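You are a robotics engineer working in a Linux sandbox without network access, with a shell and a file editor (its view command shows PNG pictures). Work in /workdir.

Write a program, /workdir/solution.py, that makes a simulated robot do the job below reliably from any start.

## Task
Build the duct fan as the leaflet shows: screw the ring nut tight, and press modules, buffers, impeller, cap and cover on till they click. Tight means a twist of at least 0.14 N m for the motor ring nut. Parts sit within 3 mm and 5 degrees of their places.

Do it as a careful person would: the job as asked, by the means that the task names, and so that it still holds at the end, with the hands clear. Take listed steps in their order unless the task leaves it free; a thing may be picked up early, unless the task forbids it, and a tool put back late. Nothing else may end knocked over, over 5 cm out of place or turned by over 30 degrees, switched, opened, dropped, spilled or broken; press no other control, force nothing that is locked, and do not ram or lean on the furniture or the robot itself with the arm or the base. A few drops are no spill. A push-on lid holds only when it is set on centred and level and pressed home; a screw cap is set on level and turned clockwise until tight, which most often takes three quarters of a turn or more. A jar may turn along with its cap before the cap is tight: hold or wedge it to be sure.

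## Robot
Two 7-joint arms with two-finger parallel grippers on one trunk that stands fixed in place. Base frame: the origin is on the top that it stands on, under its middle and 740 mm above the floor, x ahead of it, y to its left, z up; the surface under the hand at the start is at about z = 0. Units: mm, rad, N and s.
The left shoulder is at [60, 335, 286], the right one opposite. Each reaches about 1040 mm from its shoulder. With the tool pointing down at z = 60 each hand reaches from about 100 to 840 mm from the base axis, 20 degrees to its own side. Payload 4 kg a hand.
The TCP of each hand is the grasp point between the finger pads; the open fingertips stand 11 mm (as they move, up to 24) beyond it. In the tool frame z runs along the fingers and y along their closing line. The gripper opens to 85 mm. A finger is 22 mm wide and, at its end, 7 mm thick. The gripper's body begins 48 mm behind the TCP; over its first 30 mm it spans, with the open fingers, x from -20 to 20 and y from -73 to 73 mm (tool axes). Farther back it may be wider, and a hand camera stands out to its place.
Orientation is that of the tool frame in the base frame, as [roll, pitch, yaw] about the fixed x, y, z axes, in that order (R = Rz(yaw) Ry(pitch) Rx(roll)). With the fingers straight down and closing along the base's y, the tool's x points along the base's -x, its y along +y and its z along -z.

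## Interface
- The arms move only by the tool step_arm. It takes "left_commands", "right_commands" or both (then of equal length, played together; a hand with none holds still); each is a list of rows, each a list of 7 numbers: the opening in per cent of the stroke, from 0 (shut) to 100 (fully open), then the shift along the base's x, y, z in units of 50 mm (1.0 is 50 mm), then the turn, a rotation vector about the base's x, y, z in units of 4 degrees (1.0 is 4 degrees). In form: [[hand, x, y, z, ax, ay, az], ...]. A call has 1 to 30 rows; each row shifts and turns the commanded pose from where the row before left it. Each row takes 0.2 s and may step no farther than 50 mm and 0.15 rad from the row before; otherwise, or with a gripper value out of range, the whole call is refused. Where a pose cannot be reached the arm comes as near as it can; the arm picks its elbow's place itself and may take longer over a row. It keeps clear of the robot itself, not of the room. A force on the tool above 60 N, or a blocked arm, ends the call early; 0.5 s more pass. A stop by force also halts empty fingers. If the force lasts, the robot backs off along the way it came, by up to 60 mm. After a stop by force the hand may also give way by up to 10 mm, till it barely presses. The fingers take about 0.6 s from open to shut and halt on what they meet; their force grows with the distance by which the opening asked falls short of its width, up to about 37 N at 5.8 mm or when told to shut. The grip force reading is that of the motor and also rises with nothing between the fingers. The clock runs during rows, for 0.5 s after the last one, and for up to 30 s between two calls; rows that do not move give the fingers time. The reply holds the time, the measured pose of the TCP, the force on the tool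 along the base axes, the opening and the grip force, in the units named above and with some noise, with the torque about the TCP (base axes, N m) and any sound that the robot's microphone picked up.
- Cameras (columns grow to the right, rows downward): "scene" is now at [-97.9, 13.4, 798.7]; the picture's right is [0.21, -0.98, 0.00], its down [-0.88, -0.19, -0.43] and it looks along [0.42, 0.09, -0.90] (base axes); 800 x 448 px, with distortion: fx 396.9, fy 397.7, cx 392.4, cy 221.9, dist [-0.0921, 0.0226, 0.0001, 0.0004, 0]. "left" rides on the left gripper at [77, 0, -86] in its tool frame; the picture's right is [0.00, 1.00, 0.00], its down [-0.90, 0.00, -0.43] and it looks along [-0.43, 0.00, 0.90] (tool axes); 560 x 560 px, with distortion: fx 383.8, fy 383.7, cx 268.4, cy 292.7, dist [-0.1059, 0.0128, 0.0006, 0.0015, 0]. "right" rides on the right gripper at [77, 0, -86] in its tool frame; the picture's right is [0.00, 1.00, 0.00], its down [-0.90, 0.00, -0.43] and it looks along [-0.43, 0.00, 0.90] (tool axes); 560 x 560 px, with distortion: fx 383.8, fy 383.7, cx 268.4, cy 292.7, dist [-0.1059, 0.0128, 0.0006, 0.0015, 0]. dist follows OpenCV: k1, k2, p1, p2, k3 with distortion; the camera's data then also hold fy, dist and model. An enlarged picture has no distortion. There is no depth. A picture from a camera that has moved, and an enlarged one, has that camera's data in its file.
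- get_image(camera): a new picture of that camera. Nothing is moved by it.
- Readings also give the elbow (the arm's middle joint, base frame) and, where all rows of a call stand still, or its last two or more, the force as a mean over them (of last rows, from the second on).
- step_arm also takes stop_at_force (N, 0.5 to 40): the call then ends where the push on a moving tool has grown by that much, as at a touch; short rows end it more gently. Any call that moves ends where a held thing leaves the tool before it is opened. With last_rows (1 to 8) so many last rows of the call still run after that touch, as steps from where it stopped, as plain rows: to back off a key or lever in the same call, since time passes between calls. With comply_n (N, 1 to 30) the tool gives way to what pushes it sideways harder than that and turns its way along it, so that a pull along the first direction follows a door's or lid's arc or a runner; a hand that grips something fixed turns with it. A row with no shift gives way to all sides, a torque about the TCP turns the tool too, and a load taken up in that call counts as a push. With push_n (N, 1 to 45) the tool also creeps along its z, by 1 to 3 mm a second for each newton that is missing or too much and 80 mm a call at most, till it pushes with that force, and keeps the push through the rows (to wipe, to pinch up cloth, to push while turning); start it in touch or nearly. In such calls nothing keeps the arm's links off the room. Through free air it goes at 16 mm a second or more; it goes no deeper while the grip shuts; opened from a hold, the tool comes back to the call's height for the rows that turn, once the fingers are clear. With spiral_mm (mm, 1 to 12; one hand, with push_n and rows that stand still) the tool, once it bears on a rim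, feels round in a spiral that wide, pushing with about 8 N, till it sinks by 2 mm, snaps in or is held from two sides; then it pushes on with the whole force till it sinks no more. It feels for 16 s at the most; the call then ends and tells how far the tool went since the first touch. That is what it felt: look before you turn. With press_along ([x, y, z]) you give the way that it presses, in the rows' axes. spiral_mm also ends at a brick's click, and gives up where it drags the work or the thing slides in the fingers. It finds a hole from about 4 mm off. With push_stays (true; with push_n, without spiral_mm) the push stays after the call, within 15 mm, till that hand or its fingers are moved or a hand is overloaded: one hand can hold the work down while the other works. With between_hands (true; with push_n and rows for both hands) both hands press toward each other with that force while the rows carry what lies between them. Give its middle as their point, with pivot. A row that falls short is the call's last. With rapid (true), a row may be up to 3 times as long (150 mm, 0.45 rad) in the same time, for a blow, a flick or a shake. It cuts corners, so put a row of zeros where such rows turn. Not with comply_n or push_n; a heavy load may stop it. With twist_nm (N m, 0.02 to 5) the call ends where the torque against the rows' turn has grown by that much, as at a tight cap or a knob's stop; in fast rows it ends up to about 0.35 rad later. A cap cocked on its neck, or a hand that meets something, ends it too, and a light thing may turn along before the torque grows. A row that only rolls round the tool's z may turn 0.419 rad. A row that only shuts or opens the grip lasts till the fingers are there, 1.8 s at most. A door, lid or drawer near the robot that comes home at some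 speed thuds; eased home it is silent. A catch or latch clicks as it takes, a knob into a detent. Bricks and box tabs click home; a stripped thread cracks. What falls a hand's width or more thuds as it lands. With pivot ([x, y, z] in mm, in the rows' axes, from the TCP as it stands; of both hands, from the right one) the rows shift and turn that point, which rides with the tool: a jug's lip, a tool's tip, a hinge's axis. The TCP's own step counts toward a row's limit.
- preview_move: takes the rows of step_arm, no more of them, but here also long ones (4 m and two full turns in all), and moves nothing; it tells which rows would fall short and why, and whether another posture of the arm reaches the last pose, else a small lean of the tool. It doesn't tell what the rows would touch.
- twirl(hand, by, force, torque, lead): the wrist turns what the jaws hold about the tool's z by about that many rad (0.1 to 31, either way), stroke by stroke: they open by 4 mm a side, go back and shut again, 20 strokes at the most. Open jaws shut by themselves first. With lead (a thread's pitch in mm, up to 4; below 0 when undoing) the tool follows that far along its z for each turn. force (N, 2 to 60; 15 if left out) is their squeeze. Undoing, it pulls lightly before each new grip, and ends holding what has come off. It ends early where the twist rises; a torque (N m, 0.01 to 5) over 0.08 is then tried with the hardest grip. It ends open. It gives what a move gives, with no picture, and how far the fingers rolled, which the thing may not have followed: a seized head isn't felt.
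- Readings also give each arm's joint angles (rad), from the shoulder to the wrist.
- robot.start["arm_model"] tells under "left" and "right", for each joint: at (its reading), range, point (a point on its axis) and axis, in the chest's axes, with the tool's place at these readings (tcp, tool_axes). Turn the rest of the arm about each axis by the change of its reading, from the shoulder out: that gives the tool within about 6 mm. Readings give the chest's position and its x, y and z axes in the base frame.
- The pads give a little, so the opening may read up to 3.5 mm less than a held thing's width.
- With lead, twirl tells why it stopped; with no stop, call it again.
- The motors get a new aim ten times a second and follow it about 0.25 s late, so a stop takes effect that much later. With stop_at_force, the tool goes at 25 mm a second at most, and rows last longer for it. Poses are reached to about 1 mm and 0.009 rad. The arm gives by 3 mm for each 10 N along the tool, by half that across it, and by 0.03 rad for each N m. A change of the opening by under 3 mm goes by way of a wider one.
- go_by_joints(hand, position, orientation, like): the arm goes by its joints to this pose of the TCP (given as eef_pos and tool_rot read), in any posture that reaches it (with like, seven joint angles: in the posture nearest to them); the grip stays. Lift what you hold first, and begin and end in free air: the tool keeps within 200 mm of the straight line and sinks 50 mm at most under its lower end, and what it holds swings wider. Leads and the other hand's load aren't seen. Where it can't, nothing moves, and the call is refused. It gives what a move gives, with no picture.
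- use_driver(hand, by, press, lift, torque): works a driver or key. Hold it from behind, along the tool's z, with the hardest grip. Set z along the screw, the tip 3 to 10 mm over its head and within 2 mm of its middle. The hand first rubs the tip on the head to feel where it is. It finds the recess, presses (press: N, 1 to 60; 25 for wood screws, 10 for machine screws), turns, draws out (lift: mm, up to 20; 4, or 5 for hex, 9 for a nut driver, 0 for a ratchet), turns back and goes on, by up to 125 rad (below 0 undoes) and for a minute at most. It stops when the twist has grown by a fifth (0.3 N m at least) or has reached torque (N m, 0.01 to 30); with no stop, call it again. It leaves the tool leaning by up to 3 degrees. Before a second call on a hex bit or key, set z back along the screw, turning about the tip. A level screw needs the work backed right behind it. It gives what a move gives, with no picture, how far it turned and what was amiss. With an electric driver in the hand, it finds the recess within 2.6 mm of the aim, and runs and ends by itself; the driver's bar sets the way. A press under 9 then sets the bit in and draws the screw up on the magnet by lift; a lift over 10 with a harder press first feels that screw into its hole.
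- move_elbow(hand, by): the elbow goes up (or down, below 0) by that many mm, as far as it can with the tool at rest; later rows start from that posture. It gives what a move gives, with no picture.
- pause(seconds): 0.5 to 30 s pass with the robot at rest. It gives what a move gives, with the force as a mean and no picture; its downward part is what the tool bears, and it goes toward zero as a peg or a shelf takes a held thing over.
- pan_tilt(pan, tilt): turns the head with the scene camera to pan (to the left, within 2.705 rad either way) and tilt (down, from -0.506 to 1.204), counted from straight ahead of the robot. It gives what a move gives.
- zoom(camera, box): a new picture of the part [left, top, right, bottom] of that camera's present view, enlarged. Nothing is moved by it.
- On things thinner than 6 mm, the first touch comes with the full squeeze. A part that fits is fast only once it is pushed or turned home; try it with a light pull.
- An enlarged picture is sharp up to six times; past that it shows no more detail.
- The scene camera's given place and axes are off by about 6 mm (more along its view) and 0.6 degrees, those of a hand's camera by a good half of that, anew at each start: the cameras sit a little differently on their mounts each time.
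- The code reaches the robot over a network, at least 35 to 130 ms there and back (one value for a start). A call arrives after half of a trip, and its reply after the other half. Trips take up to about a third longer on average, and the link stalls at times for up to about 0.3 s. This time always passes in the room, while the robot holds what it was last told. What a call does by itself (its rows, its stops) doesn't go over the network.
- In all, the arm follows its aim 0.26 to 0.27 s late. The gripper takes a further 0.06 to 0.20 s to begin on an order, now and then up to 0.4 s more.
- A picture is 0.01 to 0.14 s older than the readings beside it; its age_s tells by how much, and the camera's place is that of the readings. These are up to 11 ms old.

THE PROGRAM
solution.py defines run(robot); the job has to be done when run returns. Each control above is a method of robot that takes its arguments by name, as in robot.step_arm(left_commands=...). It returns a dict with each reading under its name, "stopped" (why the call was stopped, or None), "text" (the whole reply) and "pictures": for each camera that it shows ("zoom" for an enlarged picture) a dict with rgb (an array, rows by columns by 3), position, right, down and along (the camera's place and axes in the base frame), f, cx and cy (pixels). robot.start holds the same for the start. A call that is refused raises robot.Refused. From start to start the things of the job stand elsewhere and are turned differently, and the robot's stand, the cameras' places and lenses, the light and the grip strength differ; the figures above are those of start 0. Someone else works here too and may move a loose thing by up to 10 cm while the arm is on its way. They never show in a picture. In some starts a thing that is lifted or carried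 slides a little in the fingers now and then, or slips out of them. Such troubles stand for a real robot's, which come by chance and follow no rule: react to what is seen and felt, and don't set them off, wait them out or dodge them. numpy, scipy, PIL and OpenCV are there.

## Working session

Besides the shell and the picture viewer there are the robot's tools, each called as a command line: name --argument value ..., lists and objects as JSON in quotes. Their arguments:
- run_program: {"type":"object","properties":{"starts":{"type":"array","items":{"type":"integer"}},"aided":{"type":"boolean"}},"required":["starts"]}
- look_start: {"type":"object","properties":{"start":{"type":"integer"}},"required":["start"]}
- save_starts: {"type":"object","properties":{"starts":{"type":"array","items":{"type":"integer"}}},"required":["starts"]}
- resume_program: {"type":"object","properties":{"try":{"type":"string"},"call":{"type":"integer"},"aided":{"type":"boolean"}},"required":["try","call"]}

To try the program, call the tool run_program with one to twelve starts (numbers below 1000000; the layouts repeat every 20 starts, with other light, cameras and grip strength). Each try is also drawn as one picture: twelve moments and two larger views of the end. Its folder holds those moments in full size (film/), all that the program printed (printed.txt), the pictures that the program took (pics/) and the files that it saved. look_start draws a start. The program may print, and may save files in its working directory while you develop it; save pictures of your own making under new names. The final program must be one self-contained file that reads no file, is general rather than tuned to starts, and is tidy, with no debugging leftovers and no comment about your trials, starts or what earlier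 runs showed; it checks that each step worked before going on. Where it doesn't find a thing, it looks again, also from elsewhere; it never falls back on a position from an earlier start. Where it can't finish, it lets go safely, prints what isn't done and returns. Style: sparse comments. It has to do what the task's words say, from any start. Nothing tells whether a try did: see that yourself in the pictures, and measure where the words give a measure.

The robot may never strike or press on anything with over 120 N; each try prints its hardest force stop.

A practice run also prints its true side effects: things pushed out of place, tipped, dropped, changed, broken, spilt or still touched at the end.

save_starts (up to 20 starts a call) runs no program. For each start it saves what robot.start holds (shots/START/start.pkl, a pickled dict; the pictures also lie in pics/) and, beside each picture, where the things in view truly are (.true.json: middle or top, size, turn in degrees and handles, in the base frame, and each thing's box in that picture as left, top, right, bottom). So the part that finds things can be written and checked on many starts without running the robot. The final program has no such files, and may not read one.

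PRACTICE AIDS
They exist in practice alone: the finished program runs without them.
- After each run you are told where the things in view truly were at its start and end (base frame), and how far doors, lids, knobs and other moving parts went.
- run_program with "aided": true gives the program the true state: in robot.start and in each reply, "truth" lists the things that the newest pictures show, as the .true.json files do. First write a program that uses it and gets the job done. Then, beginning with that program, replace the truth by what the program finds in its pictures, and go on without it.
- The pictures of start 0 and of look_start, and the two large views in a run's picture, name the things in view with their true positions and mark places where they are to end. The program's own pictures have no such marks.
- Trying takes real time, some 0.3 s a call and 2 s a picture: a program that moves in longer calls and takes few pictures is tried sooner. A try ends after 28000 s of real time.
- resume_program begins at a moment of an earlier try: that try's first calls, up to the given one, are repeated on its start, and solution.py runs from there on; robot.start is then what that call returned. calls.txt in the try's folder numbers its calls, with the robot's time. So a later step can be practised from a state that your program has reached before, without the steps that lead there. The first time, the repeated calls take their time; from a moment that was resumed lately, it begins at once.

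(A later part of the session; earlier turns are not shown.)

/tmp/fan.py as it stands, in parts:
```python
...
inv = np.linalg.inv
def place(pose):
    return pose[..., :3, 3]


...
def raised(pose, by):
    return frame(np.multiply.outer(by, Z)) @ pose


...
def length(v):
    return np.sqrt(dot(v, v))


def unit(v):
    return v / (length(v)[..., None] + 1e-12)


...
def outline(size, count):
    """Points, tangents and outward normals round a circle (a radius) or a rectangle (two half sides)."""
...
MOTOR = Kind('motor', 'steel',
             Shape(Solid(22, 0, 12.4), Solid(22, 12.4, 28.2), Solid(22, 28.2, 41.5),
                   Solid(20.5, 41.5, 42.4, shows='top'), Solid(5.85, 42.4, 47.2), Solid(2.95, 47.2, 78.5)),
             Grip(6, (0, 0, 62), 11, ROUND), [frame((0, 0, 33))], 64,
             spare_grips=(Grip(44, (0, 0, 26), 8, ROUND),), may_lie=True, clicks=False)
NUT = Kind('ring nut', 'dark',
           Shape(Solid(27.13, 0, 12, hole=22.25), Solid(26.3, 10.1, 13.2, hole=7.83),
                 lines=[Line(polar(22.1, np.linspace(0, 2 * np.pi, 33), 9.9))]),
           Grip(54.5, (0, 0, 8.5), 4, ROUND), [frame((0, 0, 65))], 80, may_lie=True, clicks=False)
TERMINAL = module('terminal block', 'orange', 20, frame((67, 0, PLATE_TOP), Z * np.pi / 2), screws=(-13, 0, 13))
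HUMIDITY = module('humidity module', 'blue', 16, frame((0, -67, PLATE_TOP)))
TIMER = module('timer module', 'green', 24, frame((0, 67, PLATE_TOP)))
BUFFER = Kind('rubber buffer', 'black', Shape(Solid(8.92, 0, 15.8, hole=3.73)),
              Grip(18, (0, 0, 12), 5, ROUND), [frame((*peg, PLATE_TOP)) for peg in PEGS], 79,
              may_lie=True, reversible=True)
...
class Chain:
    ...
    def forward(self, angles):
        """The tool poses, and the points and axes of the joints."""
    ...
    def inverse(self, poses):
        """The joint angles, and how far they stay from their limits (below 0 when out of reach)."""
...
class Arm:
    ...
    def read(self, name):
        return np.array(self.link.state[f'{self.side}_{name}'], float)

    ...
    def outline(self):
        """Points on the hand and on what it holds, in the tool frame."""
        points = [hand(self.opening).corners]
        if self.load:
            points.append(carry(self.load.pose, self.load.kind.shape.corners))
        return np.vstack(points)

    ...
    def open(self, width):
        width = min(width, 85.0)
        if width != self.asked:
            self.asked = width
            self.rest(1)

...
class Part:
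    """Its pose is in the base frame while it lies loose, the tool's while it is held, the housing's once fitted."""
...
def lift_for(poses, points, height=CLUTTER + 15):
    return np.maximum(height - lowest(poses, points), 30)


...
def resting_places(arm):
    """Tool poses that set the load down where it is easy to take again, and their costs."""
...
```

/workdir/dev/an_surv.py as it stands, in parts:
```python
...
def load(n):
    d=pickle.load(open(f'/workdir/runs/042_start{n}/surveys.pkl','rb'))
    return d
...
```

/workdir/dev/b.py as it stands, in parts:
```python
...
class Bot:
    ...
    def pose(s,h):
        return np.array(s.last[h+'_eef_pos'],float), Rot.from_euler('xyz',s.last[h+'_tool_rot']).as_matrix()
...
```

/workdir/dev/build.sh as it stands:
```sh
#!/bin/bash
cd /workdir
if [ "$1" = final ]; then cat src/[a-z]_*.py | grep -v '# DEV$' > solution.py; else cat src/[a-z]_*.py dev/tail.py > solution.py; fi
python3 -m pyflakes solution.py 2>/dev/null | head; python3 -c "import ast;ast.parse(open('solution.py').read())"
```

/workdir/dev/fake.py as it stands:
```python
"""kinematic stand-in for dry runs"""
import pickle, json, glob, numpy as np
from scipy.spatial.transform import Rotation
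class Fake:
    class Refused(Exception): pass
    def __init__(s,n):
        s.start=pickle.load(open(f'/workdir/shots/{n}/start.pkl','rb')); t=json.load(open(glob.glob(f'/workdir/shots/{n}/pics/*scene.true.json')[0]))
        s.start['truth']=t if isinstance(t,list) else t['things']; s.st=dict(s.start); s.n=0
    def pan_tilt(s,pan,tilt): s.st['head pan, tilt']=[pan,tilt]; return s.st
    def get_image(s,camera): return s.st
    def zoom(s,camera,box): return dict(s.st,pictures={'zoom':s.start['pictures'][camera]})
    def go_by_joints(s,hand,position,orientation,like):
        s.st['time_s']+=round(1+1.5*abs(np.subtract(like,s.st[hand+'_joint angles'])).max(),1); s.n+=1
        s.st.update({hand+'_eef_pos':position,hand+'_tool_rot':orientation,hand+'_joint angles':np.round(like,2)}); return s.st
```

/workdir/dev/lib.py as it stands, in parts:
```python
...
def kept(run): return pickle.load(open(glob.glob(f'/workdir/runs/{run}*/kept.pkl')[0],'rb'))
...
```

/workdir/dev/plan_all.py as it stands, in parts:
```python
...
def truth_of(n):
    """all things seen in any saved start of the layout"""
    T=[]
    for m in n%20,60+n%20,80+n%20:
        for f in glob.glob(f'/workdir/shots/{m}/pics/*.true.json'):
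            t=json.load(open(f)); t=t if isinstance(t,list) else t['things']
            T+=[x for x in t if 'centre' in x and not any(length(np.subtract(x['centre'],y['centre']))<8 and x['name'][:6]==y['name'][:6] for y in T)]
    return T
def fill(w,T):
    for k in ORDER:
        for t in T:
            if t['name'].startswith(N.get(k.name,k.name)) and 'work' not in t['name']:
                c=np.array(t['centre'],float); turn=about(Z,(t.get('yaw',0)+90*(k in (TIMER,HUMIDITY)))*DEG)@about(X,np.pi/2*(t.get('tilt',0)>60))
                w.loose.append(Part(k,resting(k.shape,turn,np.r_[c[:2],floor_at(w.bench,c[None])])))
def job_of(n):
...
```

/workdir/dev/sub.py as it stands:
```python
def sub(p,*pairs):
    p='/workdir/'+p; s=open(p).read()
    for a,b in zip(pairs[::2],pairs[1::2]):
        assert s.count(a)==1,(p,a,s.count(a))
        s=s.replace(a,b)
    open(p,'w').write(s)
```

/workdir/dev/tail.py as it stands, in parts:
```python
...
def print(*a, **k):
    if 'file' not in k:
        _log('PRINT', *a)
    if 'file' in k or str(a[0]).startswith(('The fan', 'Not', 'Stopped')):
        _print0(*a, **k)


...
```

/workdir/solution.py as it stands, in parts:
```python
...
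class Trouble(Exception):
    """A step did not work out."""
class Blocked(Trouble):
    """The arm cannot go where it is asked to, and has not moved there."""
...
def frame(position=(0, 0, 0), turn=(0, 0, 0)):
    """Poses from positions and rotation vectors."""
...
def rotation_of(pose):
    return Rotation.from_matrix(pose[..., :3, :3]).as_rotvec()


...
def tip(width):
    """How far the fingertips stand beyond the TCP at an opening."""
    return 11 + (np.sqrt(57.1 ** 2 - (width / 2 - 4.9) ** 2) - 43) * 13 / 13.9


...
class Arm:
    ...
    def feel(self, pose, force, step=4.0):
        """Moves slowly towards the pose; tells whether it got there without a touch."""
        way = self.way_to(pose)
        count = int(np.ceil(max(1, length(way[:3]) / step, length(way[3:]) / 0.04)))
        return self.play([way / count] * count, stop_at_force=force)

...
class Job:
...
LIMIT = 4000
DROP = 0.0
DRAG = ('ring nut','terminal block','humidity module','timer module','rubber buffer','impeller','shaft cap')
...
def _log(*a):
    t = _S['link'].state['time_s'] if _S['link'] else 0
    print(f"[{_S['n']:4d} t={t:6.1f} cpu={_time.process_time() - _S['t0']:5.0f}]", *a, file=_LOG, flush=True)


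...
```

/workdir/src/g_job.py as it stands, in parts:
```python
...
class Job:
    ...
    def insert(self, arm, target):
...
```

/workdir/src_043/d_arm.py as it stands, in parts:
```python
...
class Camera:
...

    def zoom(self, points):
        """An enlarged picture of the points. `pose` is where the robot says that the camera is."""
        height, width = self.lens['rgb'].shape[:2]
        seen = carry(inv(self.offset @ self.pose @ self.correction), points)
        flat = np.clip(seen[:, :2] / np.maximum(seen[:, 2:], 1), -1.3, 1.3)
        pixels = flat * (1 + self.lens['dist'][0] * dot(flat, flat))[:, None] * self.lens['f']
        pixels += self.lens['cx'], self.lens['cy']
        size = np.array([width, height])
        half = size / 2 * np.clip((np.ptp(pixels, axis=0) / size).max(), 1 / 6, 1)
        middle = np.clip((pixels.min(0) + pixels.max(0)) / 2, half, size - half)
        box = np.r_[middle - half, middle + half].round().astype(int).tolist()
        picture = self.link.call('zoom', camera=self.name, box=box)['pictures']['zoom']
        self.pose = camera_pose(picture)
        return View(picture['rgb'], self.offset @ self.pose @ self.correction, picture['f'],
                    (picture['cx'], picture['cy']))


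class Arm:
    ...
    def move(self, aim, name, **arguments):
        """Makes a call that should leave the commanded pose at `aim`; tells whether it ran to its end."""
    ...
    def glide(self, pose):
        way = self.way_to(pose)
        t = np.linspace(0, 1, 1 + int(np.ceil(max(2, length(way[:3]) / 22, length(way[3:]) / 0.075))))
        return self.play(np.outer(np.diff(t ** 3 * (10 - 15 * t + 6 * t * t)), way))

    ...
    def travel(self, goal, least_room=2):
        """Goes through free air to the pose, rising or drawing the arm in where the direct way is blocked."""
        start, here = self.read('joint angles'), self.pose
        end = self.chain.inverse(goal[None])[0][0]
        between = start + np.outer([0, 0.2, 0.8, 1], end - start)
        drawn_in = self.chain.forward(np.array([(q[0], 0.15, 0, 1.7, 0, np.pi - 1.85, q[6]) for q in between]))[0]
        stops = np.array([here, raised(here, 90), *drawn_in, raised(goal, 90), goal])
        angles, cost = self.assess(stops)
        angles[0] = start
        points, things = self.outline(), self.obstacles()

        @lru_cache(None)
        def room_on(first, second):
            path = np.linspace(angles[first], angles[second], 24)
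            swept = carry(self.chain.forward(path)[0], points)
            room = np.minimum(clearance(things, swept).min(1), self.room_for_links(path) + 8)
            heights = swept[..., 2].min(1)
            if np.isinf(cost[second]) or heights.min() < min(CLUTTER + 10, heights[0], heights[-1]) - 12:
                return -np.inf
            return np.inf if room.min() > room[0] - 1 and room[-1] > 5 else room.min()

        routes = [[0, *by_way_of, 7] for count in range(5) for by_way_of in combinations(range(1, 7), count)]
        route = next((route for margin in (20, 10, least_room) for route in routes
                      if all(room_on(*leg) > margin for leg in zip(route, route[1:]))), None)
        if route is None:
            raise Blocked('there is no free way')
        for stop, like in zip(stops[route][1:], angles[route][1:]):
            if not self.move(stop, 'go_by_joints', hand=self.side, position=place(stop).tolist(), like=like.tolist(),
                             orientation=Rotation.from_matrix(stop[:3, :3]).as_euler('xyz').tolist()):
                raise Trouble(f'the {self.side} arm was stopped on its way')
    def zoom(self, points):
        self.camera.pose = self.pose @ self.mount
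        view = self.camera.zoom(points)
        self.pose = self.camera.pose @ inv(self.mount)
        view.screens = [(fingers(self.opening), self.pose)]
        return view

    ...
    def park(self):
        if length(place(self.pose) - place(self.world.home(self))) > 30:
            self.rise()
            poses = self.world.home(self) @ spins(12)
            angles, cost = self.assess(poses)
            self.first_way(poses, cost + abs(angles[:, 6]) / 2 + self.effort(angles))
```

```bash
cd /workdir; export OMP_NUM_THREADS=1; cat dev/tplan.py | head -50; cat > dev/an_refuse.py <<'E'
import sys; sys.path.insert(0,'/workdir/dev')
from tplan import *
import pickle
src=open('/workdir/dev/plan_all.py').read().split('def run_plan')[0]; exec(src)
K=pickle.load(open('/workdir/runs/046_start175/kept.pkl','rb'))
k=K['d049_load_rubber_buffer']; found,tool=k['extra']
j,w=job_of(15); T=truth_of(15); fill(w,T)
w.loose=[p for p in w.loose if p.kind not in (MOTOR,NUT,TERMINAL,HUMIDITY,TIMER)]
a=w.arms[1]; q=a.chain.inverse(tool[None])[0][0]; print('q',q.round(2),'limits',a.chain.limits.round(2).tolist())
r=w.link.robot
r.st.update({'right_eef_pos':place(tool),'right_tool_rot':Rotation.from_matrix(tool[:3,:3]).as_euler('xyz'),'right_joint angles':q,'right_opening':16}); w.link.state.update(r.st); a.pose=a.aim=tool
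a.load=Part(BUFFER,inv(tool)@found,18)
poses,cost=resting_places(a); P=raised(poses,lift_for(poses,a.outline()))
for i in np.argsort(cost)[:12]:
    e=a.chain.inverse(P[i][None])[0][0]; path=place(a.chain.forward(np.linspace(q,e,24))[0]); d=unit(path[-1]-path[0]); off=length((path-path[0])-np.outer((path-path[0])@d,d))
    print(place(P[i]).round(), e.round(2), 'off',off.max().round(),'zmin',path[:,2].min().round(),'zmax',path[:,2].max().round())
E
timeout 300 python3 dev/an_refuse.py
```

```text
import sys; sys.path.insert(0,'/workdir/dev')
from lib import *
from fake import Fake
N={'motor': 'fan motor', 'ring nut': 'motor ring nut', 'impeller': 'fan impeller', 'cover': 'fan grille cover'}
def world_of(n):
    r=Fake(n); link=Link(r); w=World(link); T=r.start['truth']
    h=[t for t in T if t['name']=='fan housing'][0]['centre']; w.bench=w.housing=frame((h[0],h[1],0))
    for a in w.arms: a.housing=w.housing
    link.state['head pan, tilt']=[0,1.15]
    return w,T
if __name__=='__main__':
  for n in map(int,sys.argv[1:]):
    w,T=world_of(n); out=[]
    for arm in w.arms:
        held=frame((0,0,23))@DOWN
        tg,poses,cost=seatings(arm,NUT,held); i=cost.argmin()
        q=arm.chain.follow(arm.chain.inverse(raised(poses[i:i+1],75))[0],poses[i:i+1])[0]
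        rooms=[]
        for sg in -1,1:
            qq=q
            for k in range(1,5): qq=arm.chain.follow(qq,poses[i:i+1]@about(Z,sg*k*0.45))[0]
            P=arm.chain.forward(qq)[1][0]
            rooms.append((round(float(arm.room_for_links(qq)[0])),round(float(clearance([(WALLS,w.bench),(LEAFLET,w.bench)],P[3:4],400.)[0])),round(qq[0,2],2)))
        out.append(f'{arm.side} cost {cost.min():.1f} {rooms}')
    print(n,place(w.bench),*out)
q [-0.57  0.4   0.    2.16  0.33  1.05  0.36] limits [[-3.05, 3.05], [-2.2, 2.2], [-3.05, 3.05], [0.03, 2.53], [-3.05, 3.05], [-2.04, 2.04], [-3.05, 3.05]]
[ 416. -656.  139.] [-0.32  1.07  0.    1.15  0.71  1.72 -2.5 ] off 23.0 zmin 139.0 zmax 146.0
[ 386. -656.  139.] [-0.33  1.02  0.    1.29  0.72  1.65 -2.55] off 18.0 zmin 139.0 zmax 145.0
[ 416. -626.  139.] [-0.27  1.06  0.    1.2   0.67  1.73 -2.55] off 25.0 zmin 139.0 zmax 146.0
[ 356. -656.  139.] [-0.35  0.97  0.    1.42  0.73  1.59 -2.59] off 15.0 zmin 139.0 zmax 144.0
[ 356. -626.  139.] [-0.3   0.95  0.    1.46  0.69  1.59 -2.63] off 17.0 zmin 139.0 zmax 144.0
[ 326. -656.  139.] [-0.37  0.93  0.    1.54  0.74  1.52 -2.63] off 13.0 zmin 139.0 zmax 143.0
[ 328. -665.  139.] [-0.56  1.1   0.    1.08  0.51  1.89 -2.67] off 10.0 zmin 139.0 zmax 149.0
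[ 446. -656.  139.] [-0.3   1.14  0.    1.    0.71  1.8  -2.45] off 28.0 zmin 139.0 zmax 147.0
[ 298. -665.  139.] [-0.59  1.05  0.    1.21  0.52  1.81 -2.69] off 7.0 zmin 139.0 zmax 147.0
[ 326. -626.  139.] [-0.32  0.91  0.    1.58  0.7   1.53 -2.67] off 14.0 zmin 139.0 zmax 143.0
[ 520. -557.  139.] [ 0.09  0.83  0.    1.81  1.23  1.16 -2.59] off 61.0 zmin 139.0 zmax 142.0
[ 296. -656.  139.] [-0.39  0.89  0.    1.65  0.76  1.46 -2.67] off 11.0 zmin 139.0 zmax 142.0
```

```bash
cd /workdir; for f in runs/036_start114 runs/045_start174 runs/041_start146 runs/035_start106; do echo == $f; grep -B2 -A1 REFUSED $f/log.txt | grep -E 'go_by|step_arm' | sed "s/go_by_joints was refused.*//; s/'hand': //; s/'position': //" | cut -c1-175 | awk '/REFUSED/{n++; if(n>3)next} !/REFUSED/{n=0} {print}' | head -24; done
```

```text
== runs/036_start114
[ 200 t= 454.6 cpu=   40]     step_arm left {'rows': '1 open 34 d [0. 0. 0.] r [0. 0. 0.]'} -> pos [  63.2 -121.6  150.5] F [0.6 0.2 0.7] Tz -0.01 open 33.8 q3/7 0.0 1.431  
[ 201 t= 454.6 cpu=   40]    REFUSED go_by_joints {'left', '[  80. -233.  140.]'} 
[ 228 t= 499.5 cpu=   46]     go_by_joints left {'left', '[128. -29. 306.]'} -> pos [127.7 -28.3 306.2] F [-0.1 -0.1 -0.6] Tz 0.03 open 33.8 q3/7 0.01 -1.868  
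[ 229 t= 499.5 cpu=   46]    REFUSED go_by_joints {'left', '[ 127. -305.  140.]'} 
[ 230 t= 499.5 cpu=   48]    REFUSED go_by_joints {'left', '[ 128. -308.  140.]'} 
[ 231 t= 499.5 cpu=   50]    REFUSED go_by_joints {'left', '[ 129. -304.  139.]'} 
[ 232 t= 510.5 cpu=   54]     go_by_joints left {'left', '[145. -25. 306.]'} -> pos [145.  -25.  305.7] F [ 0.1 -0.4 -0.1] Tz -0.03 open 33.8 q3/7 0.023 -1.086  
[ 233 t= 510.5 cpu=   54]    REFUSED go_by_joints {'left', '[ 130. -307.  139.]'} 
[ 234 t= 510.5 cpu=   57]    REFUSED go_by_joints {'left', '[ 128. -308.  140.]'} 
[ 235 t= 518.2 cpu=   57]     go_by_joints left {'left', '[374. 406. 390.]'} -> pos [374.6 406.4 390.2] F [-0.6 -0.1 -0.2] Tz 0.0 open 33.8 q3/7 0.171 0.024  
[ 268 t= 572.7 cpu=   61]     step_arm left {'rows': '1 open 34 d [0. 0. 0.] r [0. 0. 0.]'} -> pos [ 208.1 -313.3  166.8] F [-0.9  0.  -0.3] Tz 0.03 open 34.3 q3/7 -0.051 0.47
[ 269 t= 576.2 cpu=   61]     go_by_joints left {'left', '[147. -25. 306.]'} -> pos [147.3 -23.9 306.3] F [ 0.3 -1.2  0.5] Tz 0.0 open 34.3 q3/7 -0.087 0.459  
[ 270 t= 576.2 cpu=   61]    REFUSED go_by_joints {'left', '[ 126. -305.  140.]'} 
[ 271 t= 576.2 cpu=   63]    REFUSED go_by_joints {'left', '[ 128. -308.  140.]'} 
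[ 272 t= 576.2 cpu=   65]    REFUSED go_by_joints {'left', '[ 128. -304.  139.]'} 
[ 275 t= 591.6 cpu=   72]     go_by_joints left {'left', '[374. 406. 390.]'} -> pos [374.1 405.7 389.8] F [0.3 0.7 0.2] Tz -0.01 open 34.3 q3/7 0.236 0.023  
[ 276 t= 592.6 cpu=   72]     step_arm right {'rows': '1 open 34 d [0. 0. 0.] r [0. 0. 0.]'} -> pos [ 356.1 -454.9  389.7] F [ 0.2  0.1 -1.4] Tz -0.06 open 33.9 q3/7 0.286 0.0
[ 277 t= 592.6 cpu=   72]    REFUSED go_by_joints {'right', '[ 128. -304.  139.]'} 
[ 285 t= 614.2 cpu=   76]     go_by_joints left {'left', '[176. -16. 306.]'} -> pos [176.2 -15.8 306.4] F [-0.3  0.   0.2] Tz 0.01 open 34.3 q3/7 0.066 0.056  
[ 286 t= 614.2 cpu=   76]    REFUSED go_by_joints {'left', '[ 128. -304.  139.]'} 
[ 287 t= 621.3 cpu=   78]     go_by_joints left {'left', '[374. 406. 390.]'} -> pos [373.9 406.7 389.6] F [0.2 0.5 0.9] Tz 0.01 open 34.3 q3/7 0.161 0.023  
[ 288 t= 621.3 cpu=   81]    REFUSED go_by_joints {'left', '[ 128. -308.  140.]'} 
[ 289 t= 621.3 cpu=   86]    REFUSED go_by_joints {'left', '[ 128. -304.  139.]'} 
[ 297 t= 649.6 cpu=   89]     go_by_joints left {'left', '[374. 406. 390.]'} -> pos [374.6 406.2 390.6] F [ 0.2  0.5 -0.7] Tz -0.05 open 34.3 q3/7 0.101 0.023  
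== runs/045_start174
[ 274 t= 606.5 cpu=   61]     go_by_joints left {'left', '[ 95. -33. 306.]'} -> pos [ 95.2 -33.7 305.3] F [ 0.2 -0.4  1. ] Tz 0.01 open 9.7 q3/7 0.058 -1.635  
[ 275 t= 606.5 cpu=   61]    REFUSED go_by_joints {'left', '[  75. -229.  141.]'} 
[ 276 t= 606.5 cpu=   61]    REFUSED go_by_joints {'left', '[  79. -231.  141.]'} 
[ 277 t= 606.5 cpu=   61]    REFUSED go_by_joints {'left', '[  75. -235.  141.]'} 
[ 279 t= 609.6 cpu=   61]     go_by_joints left {'left', '[  79. -231.  141.]'} -> pos [  79.5 -230.6  140.6] F [0.8 0.1 0.1] Tz 0.01 open 9.7 q3/7 0.014 -1.864  
== runs/041_start146
[ 299 t= 617.0 cpu=   51]    REFUSED go_by_joints {'right', '[ 580. -496.  139.]'} 
[ 300 t= 617.0 cpu=   51]    REFUSED go_by_joints {'right', '[ 469. -499.  139.]'} 
[ 301 t= 617.0 cpu=   51]    REFUSED go_by_joints {'right', '[ 550. -496.  139.]'} 
[ 302 t= 631.1 cpu=   51]     go_by_joints right {'right', '[ 446. -506.  139.]'} -> pos [ 446.  -505.8  138.5] F [ 0.  -0.4  0.1] Tz 0.01 open 16.7 q3/7 0.077 -2.627  
== runs/035_start106
[ 311 t= 659.0 cpu=   56]    REFUSED go_by_joints {'right', '[ 580. -496.  138.]'} 
[ 312 t= 659.0 cpu=   56]    REFUSED go_by_joints {'right', '[ 469. -499.  138.]'} 
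[ 313 t= 659.0 cpu=   56]    REFUSED go_by_joints {'right', '[ 550. -496.  138.]'} 
[ 314 t= 673.3 cpu=   56]     go_by_joints right {'right', '[ 446. -506.  138.]'} -> pos [ 445.9 -505.1  137.4] F [-0.7  0.1 -0.1] Tz 0.0 open 16.5 q3/7 0.066 -2.632  
```

```bash
cd /workdir; export OMP_NUM_THREADS=1
python3 - <<'E'
import sys
sys.path.insert(0,'dev')
from sub import sub
old=open('src/d_arm.py').read()
i=old.index("        routes = [[0, *by_way_of, 7]"); j=old.index("    def zoom(self, points):\n        self.camera.pose")
sub('src/d_arm.py', old[i:j], '''        at, refused = 0, set()
        while at != 7:
            routes = [[at, *between, 7] for count in range(5) for between in combinations(range(at + 1, 7), count)]
            to = next((route[1] for margin in (20, 10, least_room) for route in routes
                       if all(leg not in refused and room_on(*leg) > margin for leg in zip(route, route[1:]))), None)
            if to is None:
                raise Blocked('there is no free way')
            try:
                self.swing(stops[to], angles[to])
                at = to
            except Blocked:
                refused.add((at, to))

    def swing(self, pose, angles):
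        turn = Rotation.from_matrix(pose[:3, :3]).as_euler('xyz').tolist()
        if not self.move(pose, 'go_by_joints', hand=self.side, position=place(pose).tolist(), orientation=turn,
                         like=angles.tolist()):
            raise Trouble(f'the {self.side} arm was stopped on its way')

''')
sub('src/d_arm.py', "        between = start + np.outer([0, 0.2, 0.8, 1], end - start)\n", "        stages = start + np.outer([0, 0.2, 0.8, 1], end - start)\n")
sub('src/d_arm.py', "q[6]) for q in between]))[0]", "q[6]) for q in stages]))[0]")
E
cat >> dev/an_refuse.py <<'E'
print(repr(tool.round(5).tolist())); print(repr(P[np.argsort(cost)[0]].round(5).tolist())); print(repr(a.load.pose.round(5).tolist()))
E
timeout 300 python3 dev/an_refuse.py | tail -3 > /tmp/poses.txt
dev/build.sh
python3 - <<'E'
t,g,h=open('/tmp/poses.txt').read().strip().split('\n')
open('/workdir/solution.py','a').write(f'''

def run(robot):
    job = Job(robot); w = job.world
    w.bench = w.housing = frame((275, -125, 0))
    for a in w.arms: a.housing = w.housing
    for a in w.arms: a.park()
    a = w.arms[1]; a.open(16)
    tool, goal = np.array({t}), np.array({g})
    a.travel(raised(tool, 0)); a.glide(raised(tool, -60)); a.glide(tool)
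    _log('PRINT there')
    try:
        a.travel(goal)
    except Trouble as e:
        _log('PRINT', e)
''')
E
```

```text
(no output)
```

run_program --starts '[175]' --aided true

```text
start 175: the program ran to its end; ended at 26 s after 7 calls; force stops 0; side effects: none; picture: runs/047_start175/film.png
truly, at the start (base frame, mm): fan motor middle [68.0, -79.0, 40.0], turned 172.0 degrees; air guide ring middle [440.0, 145.0, 28.0], turned -174.0 degrees; motor ring nut middle [249.0, -255.0, 16.0], turned 10.0 degrees; timer module middle [266.0, -378.0, 21.0], turned 167.0 degrees; humidity module middle [322.0, -512.0, 21.0], turned -21.0 degrees; terminal block middle [539.0, -493.0, 12.0], turned -24.0 degrees; rubber buffer middle [404.0, -532.0, 17.0], turned 36.0 degrees; rubber buffer middle [212.0, -361.0, 17.0], turned -21.0 degrees; rubber buffer middle [312.0, -350.0, 17.0], turned 129.0 degrees; fan impeller middle [424.0, -340.0, 21.0], turned -131.0 degrees; shaft cap middle [488.0, -121.0, 17.0], turned 124.0 degrees; fan grille cover middle [157.0, 154.0, 45.0], turned 67.0 degrees; duct fan leaflet middle [627.0, -161.0, 133.0], turned -91.0 degrees; fan housing middle [275.0, -125.0, 44.0], turned -90.0 degrees; duct fan work board middle [325.0, -125.0, 34.0], turned -90.0 degrees
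truly, at the end (base frame, mm): fan motor middle [68.0, -79.0, 40.0], turned 172.0 degrees; air guide ring middle [440.0, 145.0, 28.0], turned -174.0 degrees; motor ring nut middle [249.0, -255.0, 16.0], turned 10.0 degrees; timer module middle [266.0, -378.0, 21.0], turned 167.0 degrees; humidity module middle [322.0, -512.0, 21.0], turned -21.0 degrees; terminal block middle [539.0, -493.0, 12.0], turned -24.0 degrees; rubber buffer middle [404.0, -532.0, 17.0], turned 36.0 degrees; rubber buffer middle [212.0, -361.0, 17.0], turned -21.0 degrees; rubber buffer middle [155.0, -517.0, 17.0], turned 36.0 degrees; rubber buffer middle [312.0, -350.0, 17.0], turned 129.0 degrees; fan impeller middle [424.0, -340.0, 21.0], turned -131.0 degrees; shaft cap middle [488.0, -121.0, 17.0], turned 124.0 degrees; fan grille cover middle [157.0, 154.0, 45.0], turned 67.0 degrees
```

```bash
cd /workdir; cut -c1-200 runs/047_start175/log.txt
```

```text
[   1 t=   3.3 cpu=    0]     go_by_joints left {'hand': 'left', 'position': '[380. 288. 390.]'} -> pos [379.8 288.3 390.2] F [0.3 0.1 0.8] Tz 0.02 open 85.3 q3/7 0.031 1.588  
[   2 t=   6.8 cpu=    0]     go_by_joints right {'hand': 'right', 'position': '[ 313. -532.  390.]'} -> pos [ 312.9 -531.7  390.4] F [0.8 1.  0.6] Tz 0.02 open 85.0 q3/7 0.086 -1.553  
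[   3 t=   8.2 cpu=    0]     step_arm right {'rows': '1 open 16 d [0. 0. 0.] r [0. 0. 0.]'} -> pos [ 312.9 -531.7  390.1] F [-0.3  0.1  0.2] Tz 0.02 open 15.6 q3/7 0.084 -1.555  
[   4 t=  14.6 cpu=    0]     go_by_joints right {'hand': 'right', 'position': '[ 188. -514.  142.]'} -> pos [ 188.1 -514.3  142.1] F [-1.1  0.  -0.5] Tz 0.03 open 15.6 q3/7 -0.005 0.358  
[   5 t=  15.9 cpu=    0]     step_arm right {'rows': '3 open 16 d [  0.   0. -60.] r [ 0. -0. -0.]'} -> pos [ 189.6 -515.7   81.1] F [0.5 0.2 0.7] Tz 0.04 open 15.6 q3/7 0.019 0.283  
[   6 t=  17.1 cpu=    0]     step_arm right {'rows': '3 open 16 d [ 0.  0. 60.] r [-0.  0. -0.]'} -> pos [ 188.6 -515.7  141.6] F [-0.4  0.   0.7] Tz -0.02 open 15.6 q3/7 0.002 0.361  
[   6 t=  17.1 cpu=    0] PRINT there
[   7 t=  26.2 cpu=    0]     go_by_joints right {'hand': 'right', 'position': '[ 416. -656.  139.]'} -> pos [ 415.9 -655.7  139.3] F [ 0.4  0.6 -0.2] Tz 0.01 open 15.6 q3/7 0.065 -2.473  
```

```bash
cd /workdir; dev/build.sh
python3 - <<'E'
t,g,h=open('/tmp/poses.txt').read().strip().split('\n')
open('/workdir/solution.py','a').write(f'''

def run(robot):
    job = Job(robot); w = job.world
    w.bench = w.housing = frame((275, -125, 0))
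    for a in w.arms: a.housing = w.housing
    for a in w.arms: a.park()
    a = w.arms[1]; a.open(34)
    tool, goal = np.array({t}), np.array({g})
    b = min((x for x in robot.start['truth'] if x['name'] == 'rubber buffer'), key=lambda x: abs(x['centre'][1] + 517) + abs(x['centre'][0] - 155))['centre']
    b = [155, -517, 17] if abs(b[0] - 155) > 30 else b
    g = frame((b[0], b[1], 13 + tip(18)))@frame(turn=rotation_of(tool)); g = frame(np.array([b[0], b[1], 19]) - (tip(18) - 5) * tool[:3, 2], rotation_of(tool))
    a.travel(raised(g, 110)); a.feel(g, 4); a.open(0); a.glide(raised(g, 110)); a.glide(tool)
    _log('PRINT there')
    try:
        a.travel(goal)
    except Trouble as e:
        _log('PRINT', e)
''')
E
```

```text
(no output)
```

run_program --starts '[175]' --aided true

```text
start 175: the program ran to its end; ended at 39 s after 13 calls; force stops 0; side effects: vent buffer2 is still touched; picture: runs/048_start175/film.png
truly, at the start (base frame, mm): fan motor middle [68.0, -79.0, 40.0], turned 172.0 degrees; air guide ring middle [440.0, 145.0, 28.0], turned -174.0 degrees; motor ring nut middle [249.0, -255.0, 16.0], turned 10.0 degrees; timer module middle [266.0, -378.0, 21.0], turned 167.0 degrees; humidity module middle [322.0, -512.0, 21.0], turned -21.0 degrees; terminal block middle [539.0, -493.0, 12.0], turned -24.0 degrees; rubber buffer middle [404.0, -532.0, 17.0], turned 36.0 degrees; rubber buffer middle [212.0, -361.0, 17.0], turned -21.0 degrees; rubber buffer middle [312.0, -350.0, 17.0], turned 129.0 degrees; fan impeller middle [424.0, -340.0, 21.0], turned -131.0 degrees; shaft cap middle [488.0, -121.0, 17.0], turned 124.0 degrees; fan grille cover middle [157.0, 154.0, 45.0], turned 67.0 degrees; duct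 fan leaflet middle [627.0, -161.0, 133.0], turned -91.0 degrees; fan housing middle [275.0, -125.0, 44.0], turned -90.0 degrees; duct fan work board middle [325.0, -125.0, 34.0], turned -90.0 degrees
truly, at the end (base frame, mm): fan motor middle [68.0, -79.0, 40.0], turned 172.0 degrees; air guide ring middle [440.0, 145.0, 28.0], turned -174.0 degrees; motor ring nut middle [249.0, -255.0, 16.0], turned 10.0 degrees; timer module middle [266.0, -378.0, 21.0], turned 167.0 degrees; humidity module middle [322.0, -512.0, 21.0], turned -21.0 degrees; terminal block middle [539.0, -493.0, 12.0], turned -24.0 degrees; rubber buffer middle [404.0, -532.0, 17.0], turned 36.0 degrees; rubber buffer middle [212.0, -361.0, 17.0], turned -21.0 degrees; rubber buffer middle [400.0, -665.0, 131.0], turned -59.0 degrees; rubber buffer middle [312.0, -350.0, 17.0], turned 129.0 degrees; fan impeller middle [424.0, -340.0, 21.0], turned -131.0 degrees; shaft cap middle [488.0, -121.0, 17.0], turned 124.0 degrees; fan grille cover middle [157.0, 154.0, 45.0], turned 67.0 degrees
```

```bash
cd /workdir; cut -c1-200 runs/048_start175/log.txt
```

```text
[   1 t=   3.2 cpu=    0]     go_by_joints left {'hand': 'left', 'position': '[380. 288. 390.]'} -> pos [380.3 287.7 390.3] F [ 0.5 -0.1  0.7] Tz 0.02 open 85.3 q3/7 0.056 1.588  
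[   2 t=   6.7 cpu=    0]     go_by_joints right {'hand': 'right', 'position': '[ 313. -532.  390.]'} -> pos [ 313.  -531.6  390.3] F [-0.5  0.3  0.4] Tz 0.04 open 85.0 q3/7 0.072 -1.555  
[   3 t=   8.2 cpu=    0]     step_arm right {'rows': '1 open 34 d [0. 0. 0.] r [0. 0. 0.]'} -> pos [ 312.9 -531.8  390.1] F [-0.4  0.3  1. ] Tz 0.01 open 34.5 q3/7 0.072 -1.55  
[   4 t=  14.6 cpu=    0]     go_by_joints right {'hand': 'right', 'position': '[ 165. -517.  145.]'} -> pos [ 164.7 -516.6  145.7] F [ 0.   1.1 -0.2] Tz -0.01 open 34.5 q3/7 -0.003 0.377  
[   5 t=  20.9 cpu=    0]     step_arm right {'stop_at_force': 4, 'rows': '28 open 34 d [   0.    0. -110.] r [ 0. -0. -0.]'} -> pos [ 164.2 -518.1   35.5] F [-0.8  0.1 -0.2] Tz -0.02 open 34.5 q3/7 0
[   6 t=  22.1 cpu=    0]     step_arm right {'rows': '1 open 0 d [0. 0. 0.] r [0. 0. 0.]'} -> pos [ 164.  -518.    35.5] F [ 0.2  0.4 -0.1] Tz -0.03 open 17.1 q3/7 0.061 0.215  
[   7 t=  24.0 cpu=    0]     step_arm right {'rows': '6 open 0 d [  0.   0. 110.] r [-0.  0.  0.]'} -> pos [ 164.9 -517.2  146.1] F [-0.3  0.7 -0.1] Tz -0.02 open 17.1 q3/7 0.007 0.382  
[   8 t=  25.2 cpu=    0]     step_arm right {'rows': '2 open 0 d [23.87  2.57 -3.39] r [-0. -0. -0.]'} -> pos [ 189.1 -514.1  142.4] F [-0.1 -0.1 -0.1] Tz -0.04 open 17.1 q3/7 -0.009 0.353  
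[   8 t=  25.2 cpu=    0] PRINT there
[   9 t=  25.2 cpu=    0]    REFUSED go_by_joints {'hand': 'right', 'position': '[ 416. -656.  139.]'} go_by_joints was refused: it found no way there; nothing moved
[  10 t=  27.1 cpu=    0]     go_by_joints right {'hand': 'right', 'position': '[ 189. -514.  232.]'} -> pos [ 189.3 -514.3  232.2] F [ 0.1  0.2 -0.3] Tz -0.01 open 17.1 q3/7 -0.012 0.456  
[  11 t=  27.1 cpu=    0]    REFUSED go_by_joints {'hand': 'right', 'position': '[ 416. -656.  139.]'} go_by_joints was refused: it found no way there; nothing moved
[  12 t=  28.9 cpu=    0]     go_by_joints right {'hand': 'right', 'position': '[ 367. -527.  306.]'} -> pos [ 367.4 -526.9  306.2] F [-1.  -0.4  0.5] Tz 0.01 open 17.1 q3/7 -0.003 0.351  
[  13 t=  38.9 cpu=    0]     go_by_joints right {'hand': 'right', 'position': '[ 416. -656.  139.]'} -> pos [ 415.9 -656.   139.2] F [-0.2  0.1  0.4] Tz -0.01 open 17.1 q3/7 0.065 -2.471  
```

```bash
cd /workdir; cp -r src src_048; dev/build.sh; sed -i 's/^DROP = 0.0/DROP = 0.3/' solution.py; grep -n '^DRAG\|^DROP' solution.py
```

```text
1861:DROP = 0.3
1862:DRAG = ()
```

run_program --starts '[160,163,172,170,177,178]' --aided true

```text
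start 160: the program ran to its end; ended at 1316 s after 692 calls; force stops 0; side effects: none; picture: runs/049_start160/film.png
truly, at the start (base frame, mm): fan motor middle [369.0, -73.0, 49.0], turned -131.0 degrees; air guide ring middle [498.0, 235.0, 28.0], turned -80.0 degrees; motor ring nut middle [183.0, -204.0, 13.0], turned 102.0 degrees; timer module middle [187.0, -307.0, 18.0], turned 124.0 degrees; humidity module middle [181.0, 34.0, 16.0], turned 62.0 degrees; terminal block middle [452.0, -298.0, 21.0], turned -56.0 degrees; rubber buffer middle [218.0, -105.0, 17.0], turned -13.0 degrees; rubber buffer middle [457.0, 13.0, 17.0], turned -8.0 degrees; rubber buffer middle [312.0, -80.0, 17.0], turned 173.0 degrees; rubber buffer middle [394.0, -292.0, 17.0], turned 81.0 degrees; fan impeller middle [310.0, -177.0, 21.0], turned 61.0 degrees; shaft cap middle [208.0, 272.0, 17.0], turned 57.0 degrees; fan grille cover middle [241.0, 451.0, 45.0], turned -117.0 degrees; fan housing middle [325.0, 125.0, 44.0], turned -90.0 degrees; duct fan work board middle [375.0, 125.0, 34.0], turned -90.0 degrees; duct fan leaflet middle [670.0, 125.0, 133.0], turned -90.0 degrees
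truly, at the end (base frame, mm): fan motor middle [325.0, 125.0, 72.0], turned -131.0 degrees; air guide ring middle [325.0, 124.0, 87.0], turned -80.0 degrees; motor ring nut middle [325.0, 125.0, 72.0], turned -115.0 degrees; timer module middle [325.0, 192.0, 80.0], turned 90.0 degrees; humidity module middle [325.0, 58.0, 80.0], turned 90.0 degrees; terminal block middle [392.0, 125.0, 80.0], turned -90.0 degrees; rubber buffer middle [391.0, 59.0, 76.0], turned -14.0 degrees; rubber buffer middle [391.0, 191.0, 76.0], turned 35.0 degrees; rubber buffer middle [259.0, 59.0, 76.0], turned 173.0 degrees; rubber buffer middle [259.0, 191.0, 76.0], turned 23.0 degrees; fan impeller middle [325.0, 125.0, 92.0], turned 60.0 degrees; shaft cap middle [325.0, 125.0, 112.0], turned 26.0 degrees; fan grille cover middle [325.0, 125.0, 104.0], turned -180.0 degrees
The fan is built.
calls 692 pics 123 cpu 143 MB 355

start 163: the program ran to its end; ended at 2162 s after 1049 calls; force stops 0; side effects: none; picture: runs/049_start163/film.png
truly, at the start (base frame, mm): fan motor middle [518.0, -161.0, 49.0], turned -93.0 degrees; air guide ring middle [428.0, 383.0, 28.0], turned 88.0 degrees; motor ring nut middle [98.0, 205.0, 7.0], turned 59.0 degrees; timer module middle [117.0, -4.0, 12.0], turned -29.0 degrees; humidity module middle [180.0, 233.0, 16.0], turned -92.0 degrees; terminal block middle [348.0, -236.0, 17.0], turned -141.0 degrees; rubber buffer middle [91.0, -62.0, 8.0], turned -156.0 degrees; rubber buffer middle [362.0, -161.0, 17.0], turned 78.0 degrees; rubber buffer middle [255.0, -173.0, 17.0], turned 152.0 degrees; rubber buffer middle [292.0, -2.0, 17.0], turned 170.0 degrees; fan impeller middle [445.0, 65.0, 21.0], turned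 -4.0 degrees; shaft cap middle [500.0, 223.0, 17.0], turned -149.0 degrees; fan grille cover middle [219.0, 502.0, 45.0], turned -121.0 degrees; fan housing middle [325.0, 225.0, 44.0], turned -90.0 degrees; duct fan leaflet middle [678.0, 239.0, 133.0], turned -91.0 degrees; duct fan work board middle [375.0, 225.0, 34.0], turned -90.0 degrees
truly, at the end (base frame, mm): air guide ring middle [324.0, 225.0, 87.0], turned -137.0 degrees; motor ring nut middle [324.0, 224.0, 72.0], turned -61.0 degrees; timer module middle [324.0, 291.0, 80.0], turned 90.0 degrees; humidity module middle [324.0, 157.0, 80.0], turned -90.0 degrees; terminal block middle [391.0, 224.0, 80.0], turned -90.0 degrees; rubber buffer middle [258.0, 290.0, 76.0], turned 92.0 degrees; rubber buffer middle [258.0, 158.0, 76.0], turned 153.0 degrees; fan impeller middle [325.0, 224.0, 92.0], turned 24.0 degrees; shaft cap middle [325.0, 224.0, 112.0], turned -156.0 degrees; fan grille cover middle [324.0, 224.0, 104.0], turned 180.0 degrees
The fan is built.
calls 1049 pics 141 cpu 504 MB 417

start 172: the program ran to its end; ended at 875 s after 298 calls; force stops 0; side effects: none; picture: runs/049_start172/film.png
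truly, at the start (base frame, mm): fan motor middle [429.0, -393.0, 49.0], turned -148.0 degrees; air guide ring middle [485.0, 88.0, 28.0], turned 11.0 degrees; motor ring nut middle [350.0, -358.0, 16.0], turned 84.0 degrees; timer module middle [365.0, -275.0, 21.0], turned -116.0 degrees; humidity module middle [239.0, -411.0, 21.0], turned 120.0 degrees; terminal block middle [442.0, -329.0, 21.0], turned 78.0 degrees; rubber buffer middle [374.0, -92.0, 17.0], turned -109.0 degrees; rubber buffer middle [252.0, -342.0, 17.0], turned 96.0 degrees; rubber buffer middle [452.0, -47.0, 17.0], turned -93.0 degrees; rubber buffer middle [296.0, -258.0, 17.0], turned -115.0 degrees; fan impeller middle [204.0, -184.0, 21.0], turned 162.0 degrees; shaft cap middle [493.0, 214.0, 17.0], turned -5.0 degrees; fan grille cover middle [315.0, 442.0, 45.0], turned -123.0 degrees; fan housing middle [325.0, 25.0, 44.0], turned -90.0 degrees; duct fan work board middle [375.0, 25.0, 34.0], turned -90.0 degrees; duct fan leaflet middle [671.0, 37.0, 133.0], turned -91.0 degrees
truly, at the end (base frame, mm): fan motor middle [326.0, 24.0, 73.0], turned -12.0 degrees; air guide ring middle [485.0, 88.0, 28.0], turned 11.0 degrees; motor ring nut middle [326.0, 121.0, 16.0], turned -98.0 degrees; timer module middle [365.0, -275.0, 21.0], turned -116.0 degrees; humidity module middle [239.0, -411.0, 21.0], turned 120.0 degrees; terminal block middle [442.0, -329.0, 21.0], turned 78.0 degrees; rubber buffer middle [374.0, -92.0, 17.0], turned -108.0 degrees; rubber buffer middle [252.0, -342.0, 17.0], turned 96.0 degrees; rubber buffer middle [452.0, -47.0, 17.0], turned -93.0 degrees; rubber buffer middle [296.0, -258.0, 17.0], turned -115.0 degrees; fan impeller middle [204.0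, -184.0, 21.0], turned 162.0 degrees; shaft cap middle [493.0, 214.0, 17.0], turned -5.0 degrees; fan grille cover middle [315.0, 442.0, 45.0], turned -123.0 degrees
Stopped: the ring nut is not found.
Not fitted: ring nut, terminal block, humidity module, timer module, rubber buffer, impeller, shaft cap, air guide ring, cover
calls 298 pics 16 cpu 413 MB 418

start 170: the program ran to its end; ended at 789 s after 360 calls; force stops 0; side effects: none; picture: runs/049_start170/film.png
truly, at the start (base frame, mm): fan motor middle [173.0, -126.0, 44.0], turned -165.0 degrees; air guide ring middle [427.0, 198.0, 28.0], turned 98.0 degrees; motor ring nut middle [208.0, -411.0, 15.0], turned 1.0 degrees; timer module middle [312.0, -273.0, 21.0], turned 17.0 degrees; humidity module middle [467.0, 11.0, 21.0], turned 12.0 degrees; terminal block middle [509.0, -372.0, 21.0], turned 107.0 degrees; rubber buffer middle [323.0, -203.0, 17.0], turned 105.0 degrees; rubber buffer middle [291.0, -350.0, 17.0], turned 165.0 degrees; rubber buffer middle [405.0, -402.0, 17.0], turned -70.0 degrees; rubber buffer middle [202.0, -357.0, 17.0], turned 179.0 degrees; fan impeller middle [569.0, -271.0, 19.0], turned -142.0 degrees; shaft cap middle [523.0, 64.0, 17.0], turned 156.0 degrees; fan grille cover middle [285.0, 412.0, 45.0], turned 145.0 degrees; fan housing middle [325.0, 25.0, 44.0], turned -90.0 degrees; duct fan leaflet middle [681.0, 53.0, 133.0], turned -90.0 degrees; duct fan work board middle [375.0, 25.0, 34.0], turned -90.0 degrees
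truly, at the end (base frame, mm): fan motor middle [325.0, 25.0, 72.0], turned -150.0 degrees; air guide ring middle [427.0, 198.0, 28.0], turned 98.0 degrees; motor ring nut middle [325.0, 25.0, 72.0], turned -25.0 degrees; timer module middle [268.0, 60.0, 80.0], turned 147.0 degrees; humidity module middle [326.0, -42.0, 80.0], turned -90.0 degrees; terminal block middle [392.0, 25.0, 80.0], turned 90.0 degrees; rubber buffer middle [323.0, -203.0, 17.0], turned 105.0 degrees; rubber buffer middle [291.0, -350.0, 17.0], turned 165.0 degrees; rubber buffer middle [405.0, -402.0, 17.0], turned -70.0 degrees; rubber buffer middle [202.0, -357.0, 17.0], turned 179.0 degrees; fan impeller middle [569.0, -271.0, 19.0], turned -142.0 degrees; shaft cap middle [523.0, 64.0, 17.0], turned 156.0 degrees; fan grille cover middle [285.0, 412.0, 45.0], turned 145.0 degrees
Stopped: the timer module is not found.
Not fitted: timer module, rubber buffer, impeller, shaft cap, air guide ring, cover
calls 360 pics 37 cpu 96 MB 439

start 177: the program ran to its end; ended at 1024 s after 533 calls; force stops 0; side effects: none; picture: runs/049_start177/film.png
truly, at the start (base frame, mm): fan motor middle [518.0, 139.0, 49.0], turned -7.0 degrees; air guide ring middle [461.0, 341.0, 28.0], turned 158.0 degrees; motor ring nut middle [223.0, -219.0, 16.0], turned -32.0 degrees; timer module middle [475.0, -217.0, 21.0], turned 126.0 degrees; humidity module middle [473.0, -393.0, 21.0], turned 97.0 degrees; terminal block middle [144.0, -43.0, 12.0], turned 26.0 degrees; rubber buffer middle [311.0, -347.0, 17.0], turned 82.0 degrees; rubber buffer middle [375.0, -367.0, 17.0], turned 94.0 degrees; rubber buffer middle [383.0, -206.0, 17.0], turned -95.0 degrees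; rubber buffer middle [501.0, -72.0, 17.0], turned 138.0 degrees; fan impeller middle [485.0, 41.0, 21.0], turned 97.0 degrees; shaft cap middle [384.0, 156.0, 17.0], turned -153.0 degrees; fan grille cover middle [263.0, 348.0, 45.0], turned 165.0 degrees; fan housing middle [325.0, 25.0, 44.0], turned -90.0 degrees; duct fan work board middle [375.0, 25.0, 34.0], turned -90.0 degrees; duct fan leaflet middle [670.0, 25.0, 133.0], turned -90.0 degrees
truly, at the end (base frame, mm): fan motor middle [325.0, 25.0, 72.0], turned -24.0 degrees; air guide ring middle [324.0, 25.0, 87.0], turned 68.0 degrees; motor ring nut middle [325.0, 25.0, 72.0], turned 111.0 degrees; timer module middle [324.0, 92.0, 80.0], turned 90.0 degrees; humidity module middle [325.0, -42.0, 80.0], turned 90.0 degrees; terminal block middle [392.0, 25.0, 80.0], turned 91.0 degrees; rubber buffer middle [391.0, -41.0, 76.0], turned -100.0 degrees; rubber buffer middle [259.0, -41.0, 76.0], turned -50.0 degrees; rubber buffer middle [258.0, 91.0, 76.0], turned 138.0 degrees; fan impeller middle [325.0, 25.0, 92.0], turned 98.0 degrees; shaft cap middle [325.0, 25.0, 112.0], turned 177.0 degrees; fan grille cover middle [325.0, 25.0, 104.0], turned 90.0 degrees
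The fan is built.
calls 533 pics 106 cpu 89 MB 343

start 178: the program ran to its end; ended at 1579 s after 815 calls; force stops 0; side effects: none; picture: runs/049_start178/film.png
truly, at the start (base frame, mm): fan motor middle [479.0, -14.0, 49.0], turned -34.0 degrees; air guide ring middle [293.0, 130.0, 28.0], turned 173.0 degrees; motor ring nut middle [451.0, -100.0, 16.0], turned -106.0 degrees; timer module middle [295.0, -154.0, 21.0], turned -10.0 degrees; humidity module middle [328.0, -230.0, 21.0], turned -55.0 degrees; terminal block middle [338.0, -423.0, 21.0], turned -155.0 degrees; rubber buffer middle [227.0, -450.0, 17.0], turned -37.0 degrees; rubber buffer middle [502.0, -440.0, 17.0], turned -90.0 degrees; rubber buffer middle [131.0, -333.0, 8.0], turned 87.0 degrees; rubber buffer middle [256.0, -221.0, 17.0], turned -15.0 degrees; fan impeller middle [403.0, -318.0, 21.0], turned -166.0 degrees; shaft cap middle [194.0, 167.0, 17.0], turned -103.0 degrees; fan grille cover middle [316.0, 313.0, 45.0], turned -74.0 degrees; duct fan leaflet middle [620.0, -25.0, 133.0], turned -90.0 degrees; fan housing middle [275.0, -25.0, 44.0], turned -90.0 degrees; duct fan work board middle [325.0, -25.0, 34.0], turned -90.0 degrees
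truly, at the end (base frame, mm): fan motor middle [276.0, -26.0, 72.0], turned -36.0 degrees; air guide ring middle [461.0, -537.0, 19.0], turned 46.0 degrees; motor ring nut middle [276.0, -26.0, 72.0], turned -67.0 degrees; timer module middle [276.0, 41.0, 80.0], turned 90.0 degrees; humidity module middle [276.0, -93.0, 80.0], turned -90.0 degrees; terminal block middle [343.0, -26.0, 80.0], turned -90.0 degrees; rubber buffer middle [342.0, -92.0, 76.0], turned 113.0 degrees; rubber buffer middle [210.0, 40.0, 76.0], turned -89.0 degrees; rubber buffer middle [210.0, -92.0, 76.0], turned 179.0 degrees; rubber buffer middle [342.0, 40.0, 76.0], turned -17.0 degrees; fan impeller middle [276.0, -26.0, 92.0], turned -167.0 degrees; shaft cap middle [430.0, -294.0, 17.0], turned 105.0 degrees; fan grille cover middle [316.0, 313.0, 45.0], turned -74.0 degrees
Stopped: the shaft cap could not be fitted.
Not fitted: shaft cap, air guide ring, cover
calls 815 pics 126 cpu 169 MB 364
```

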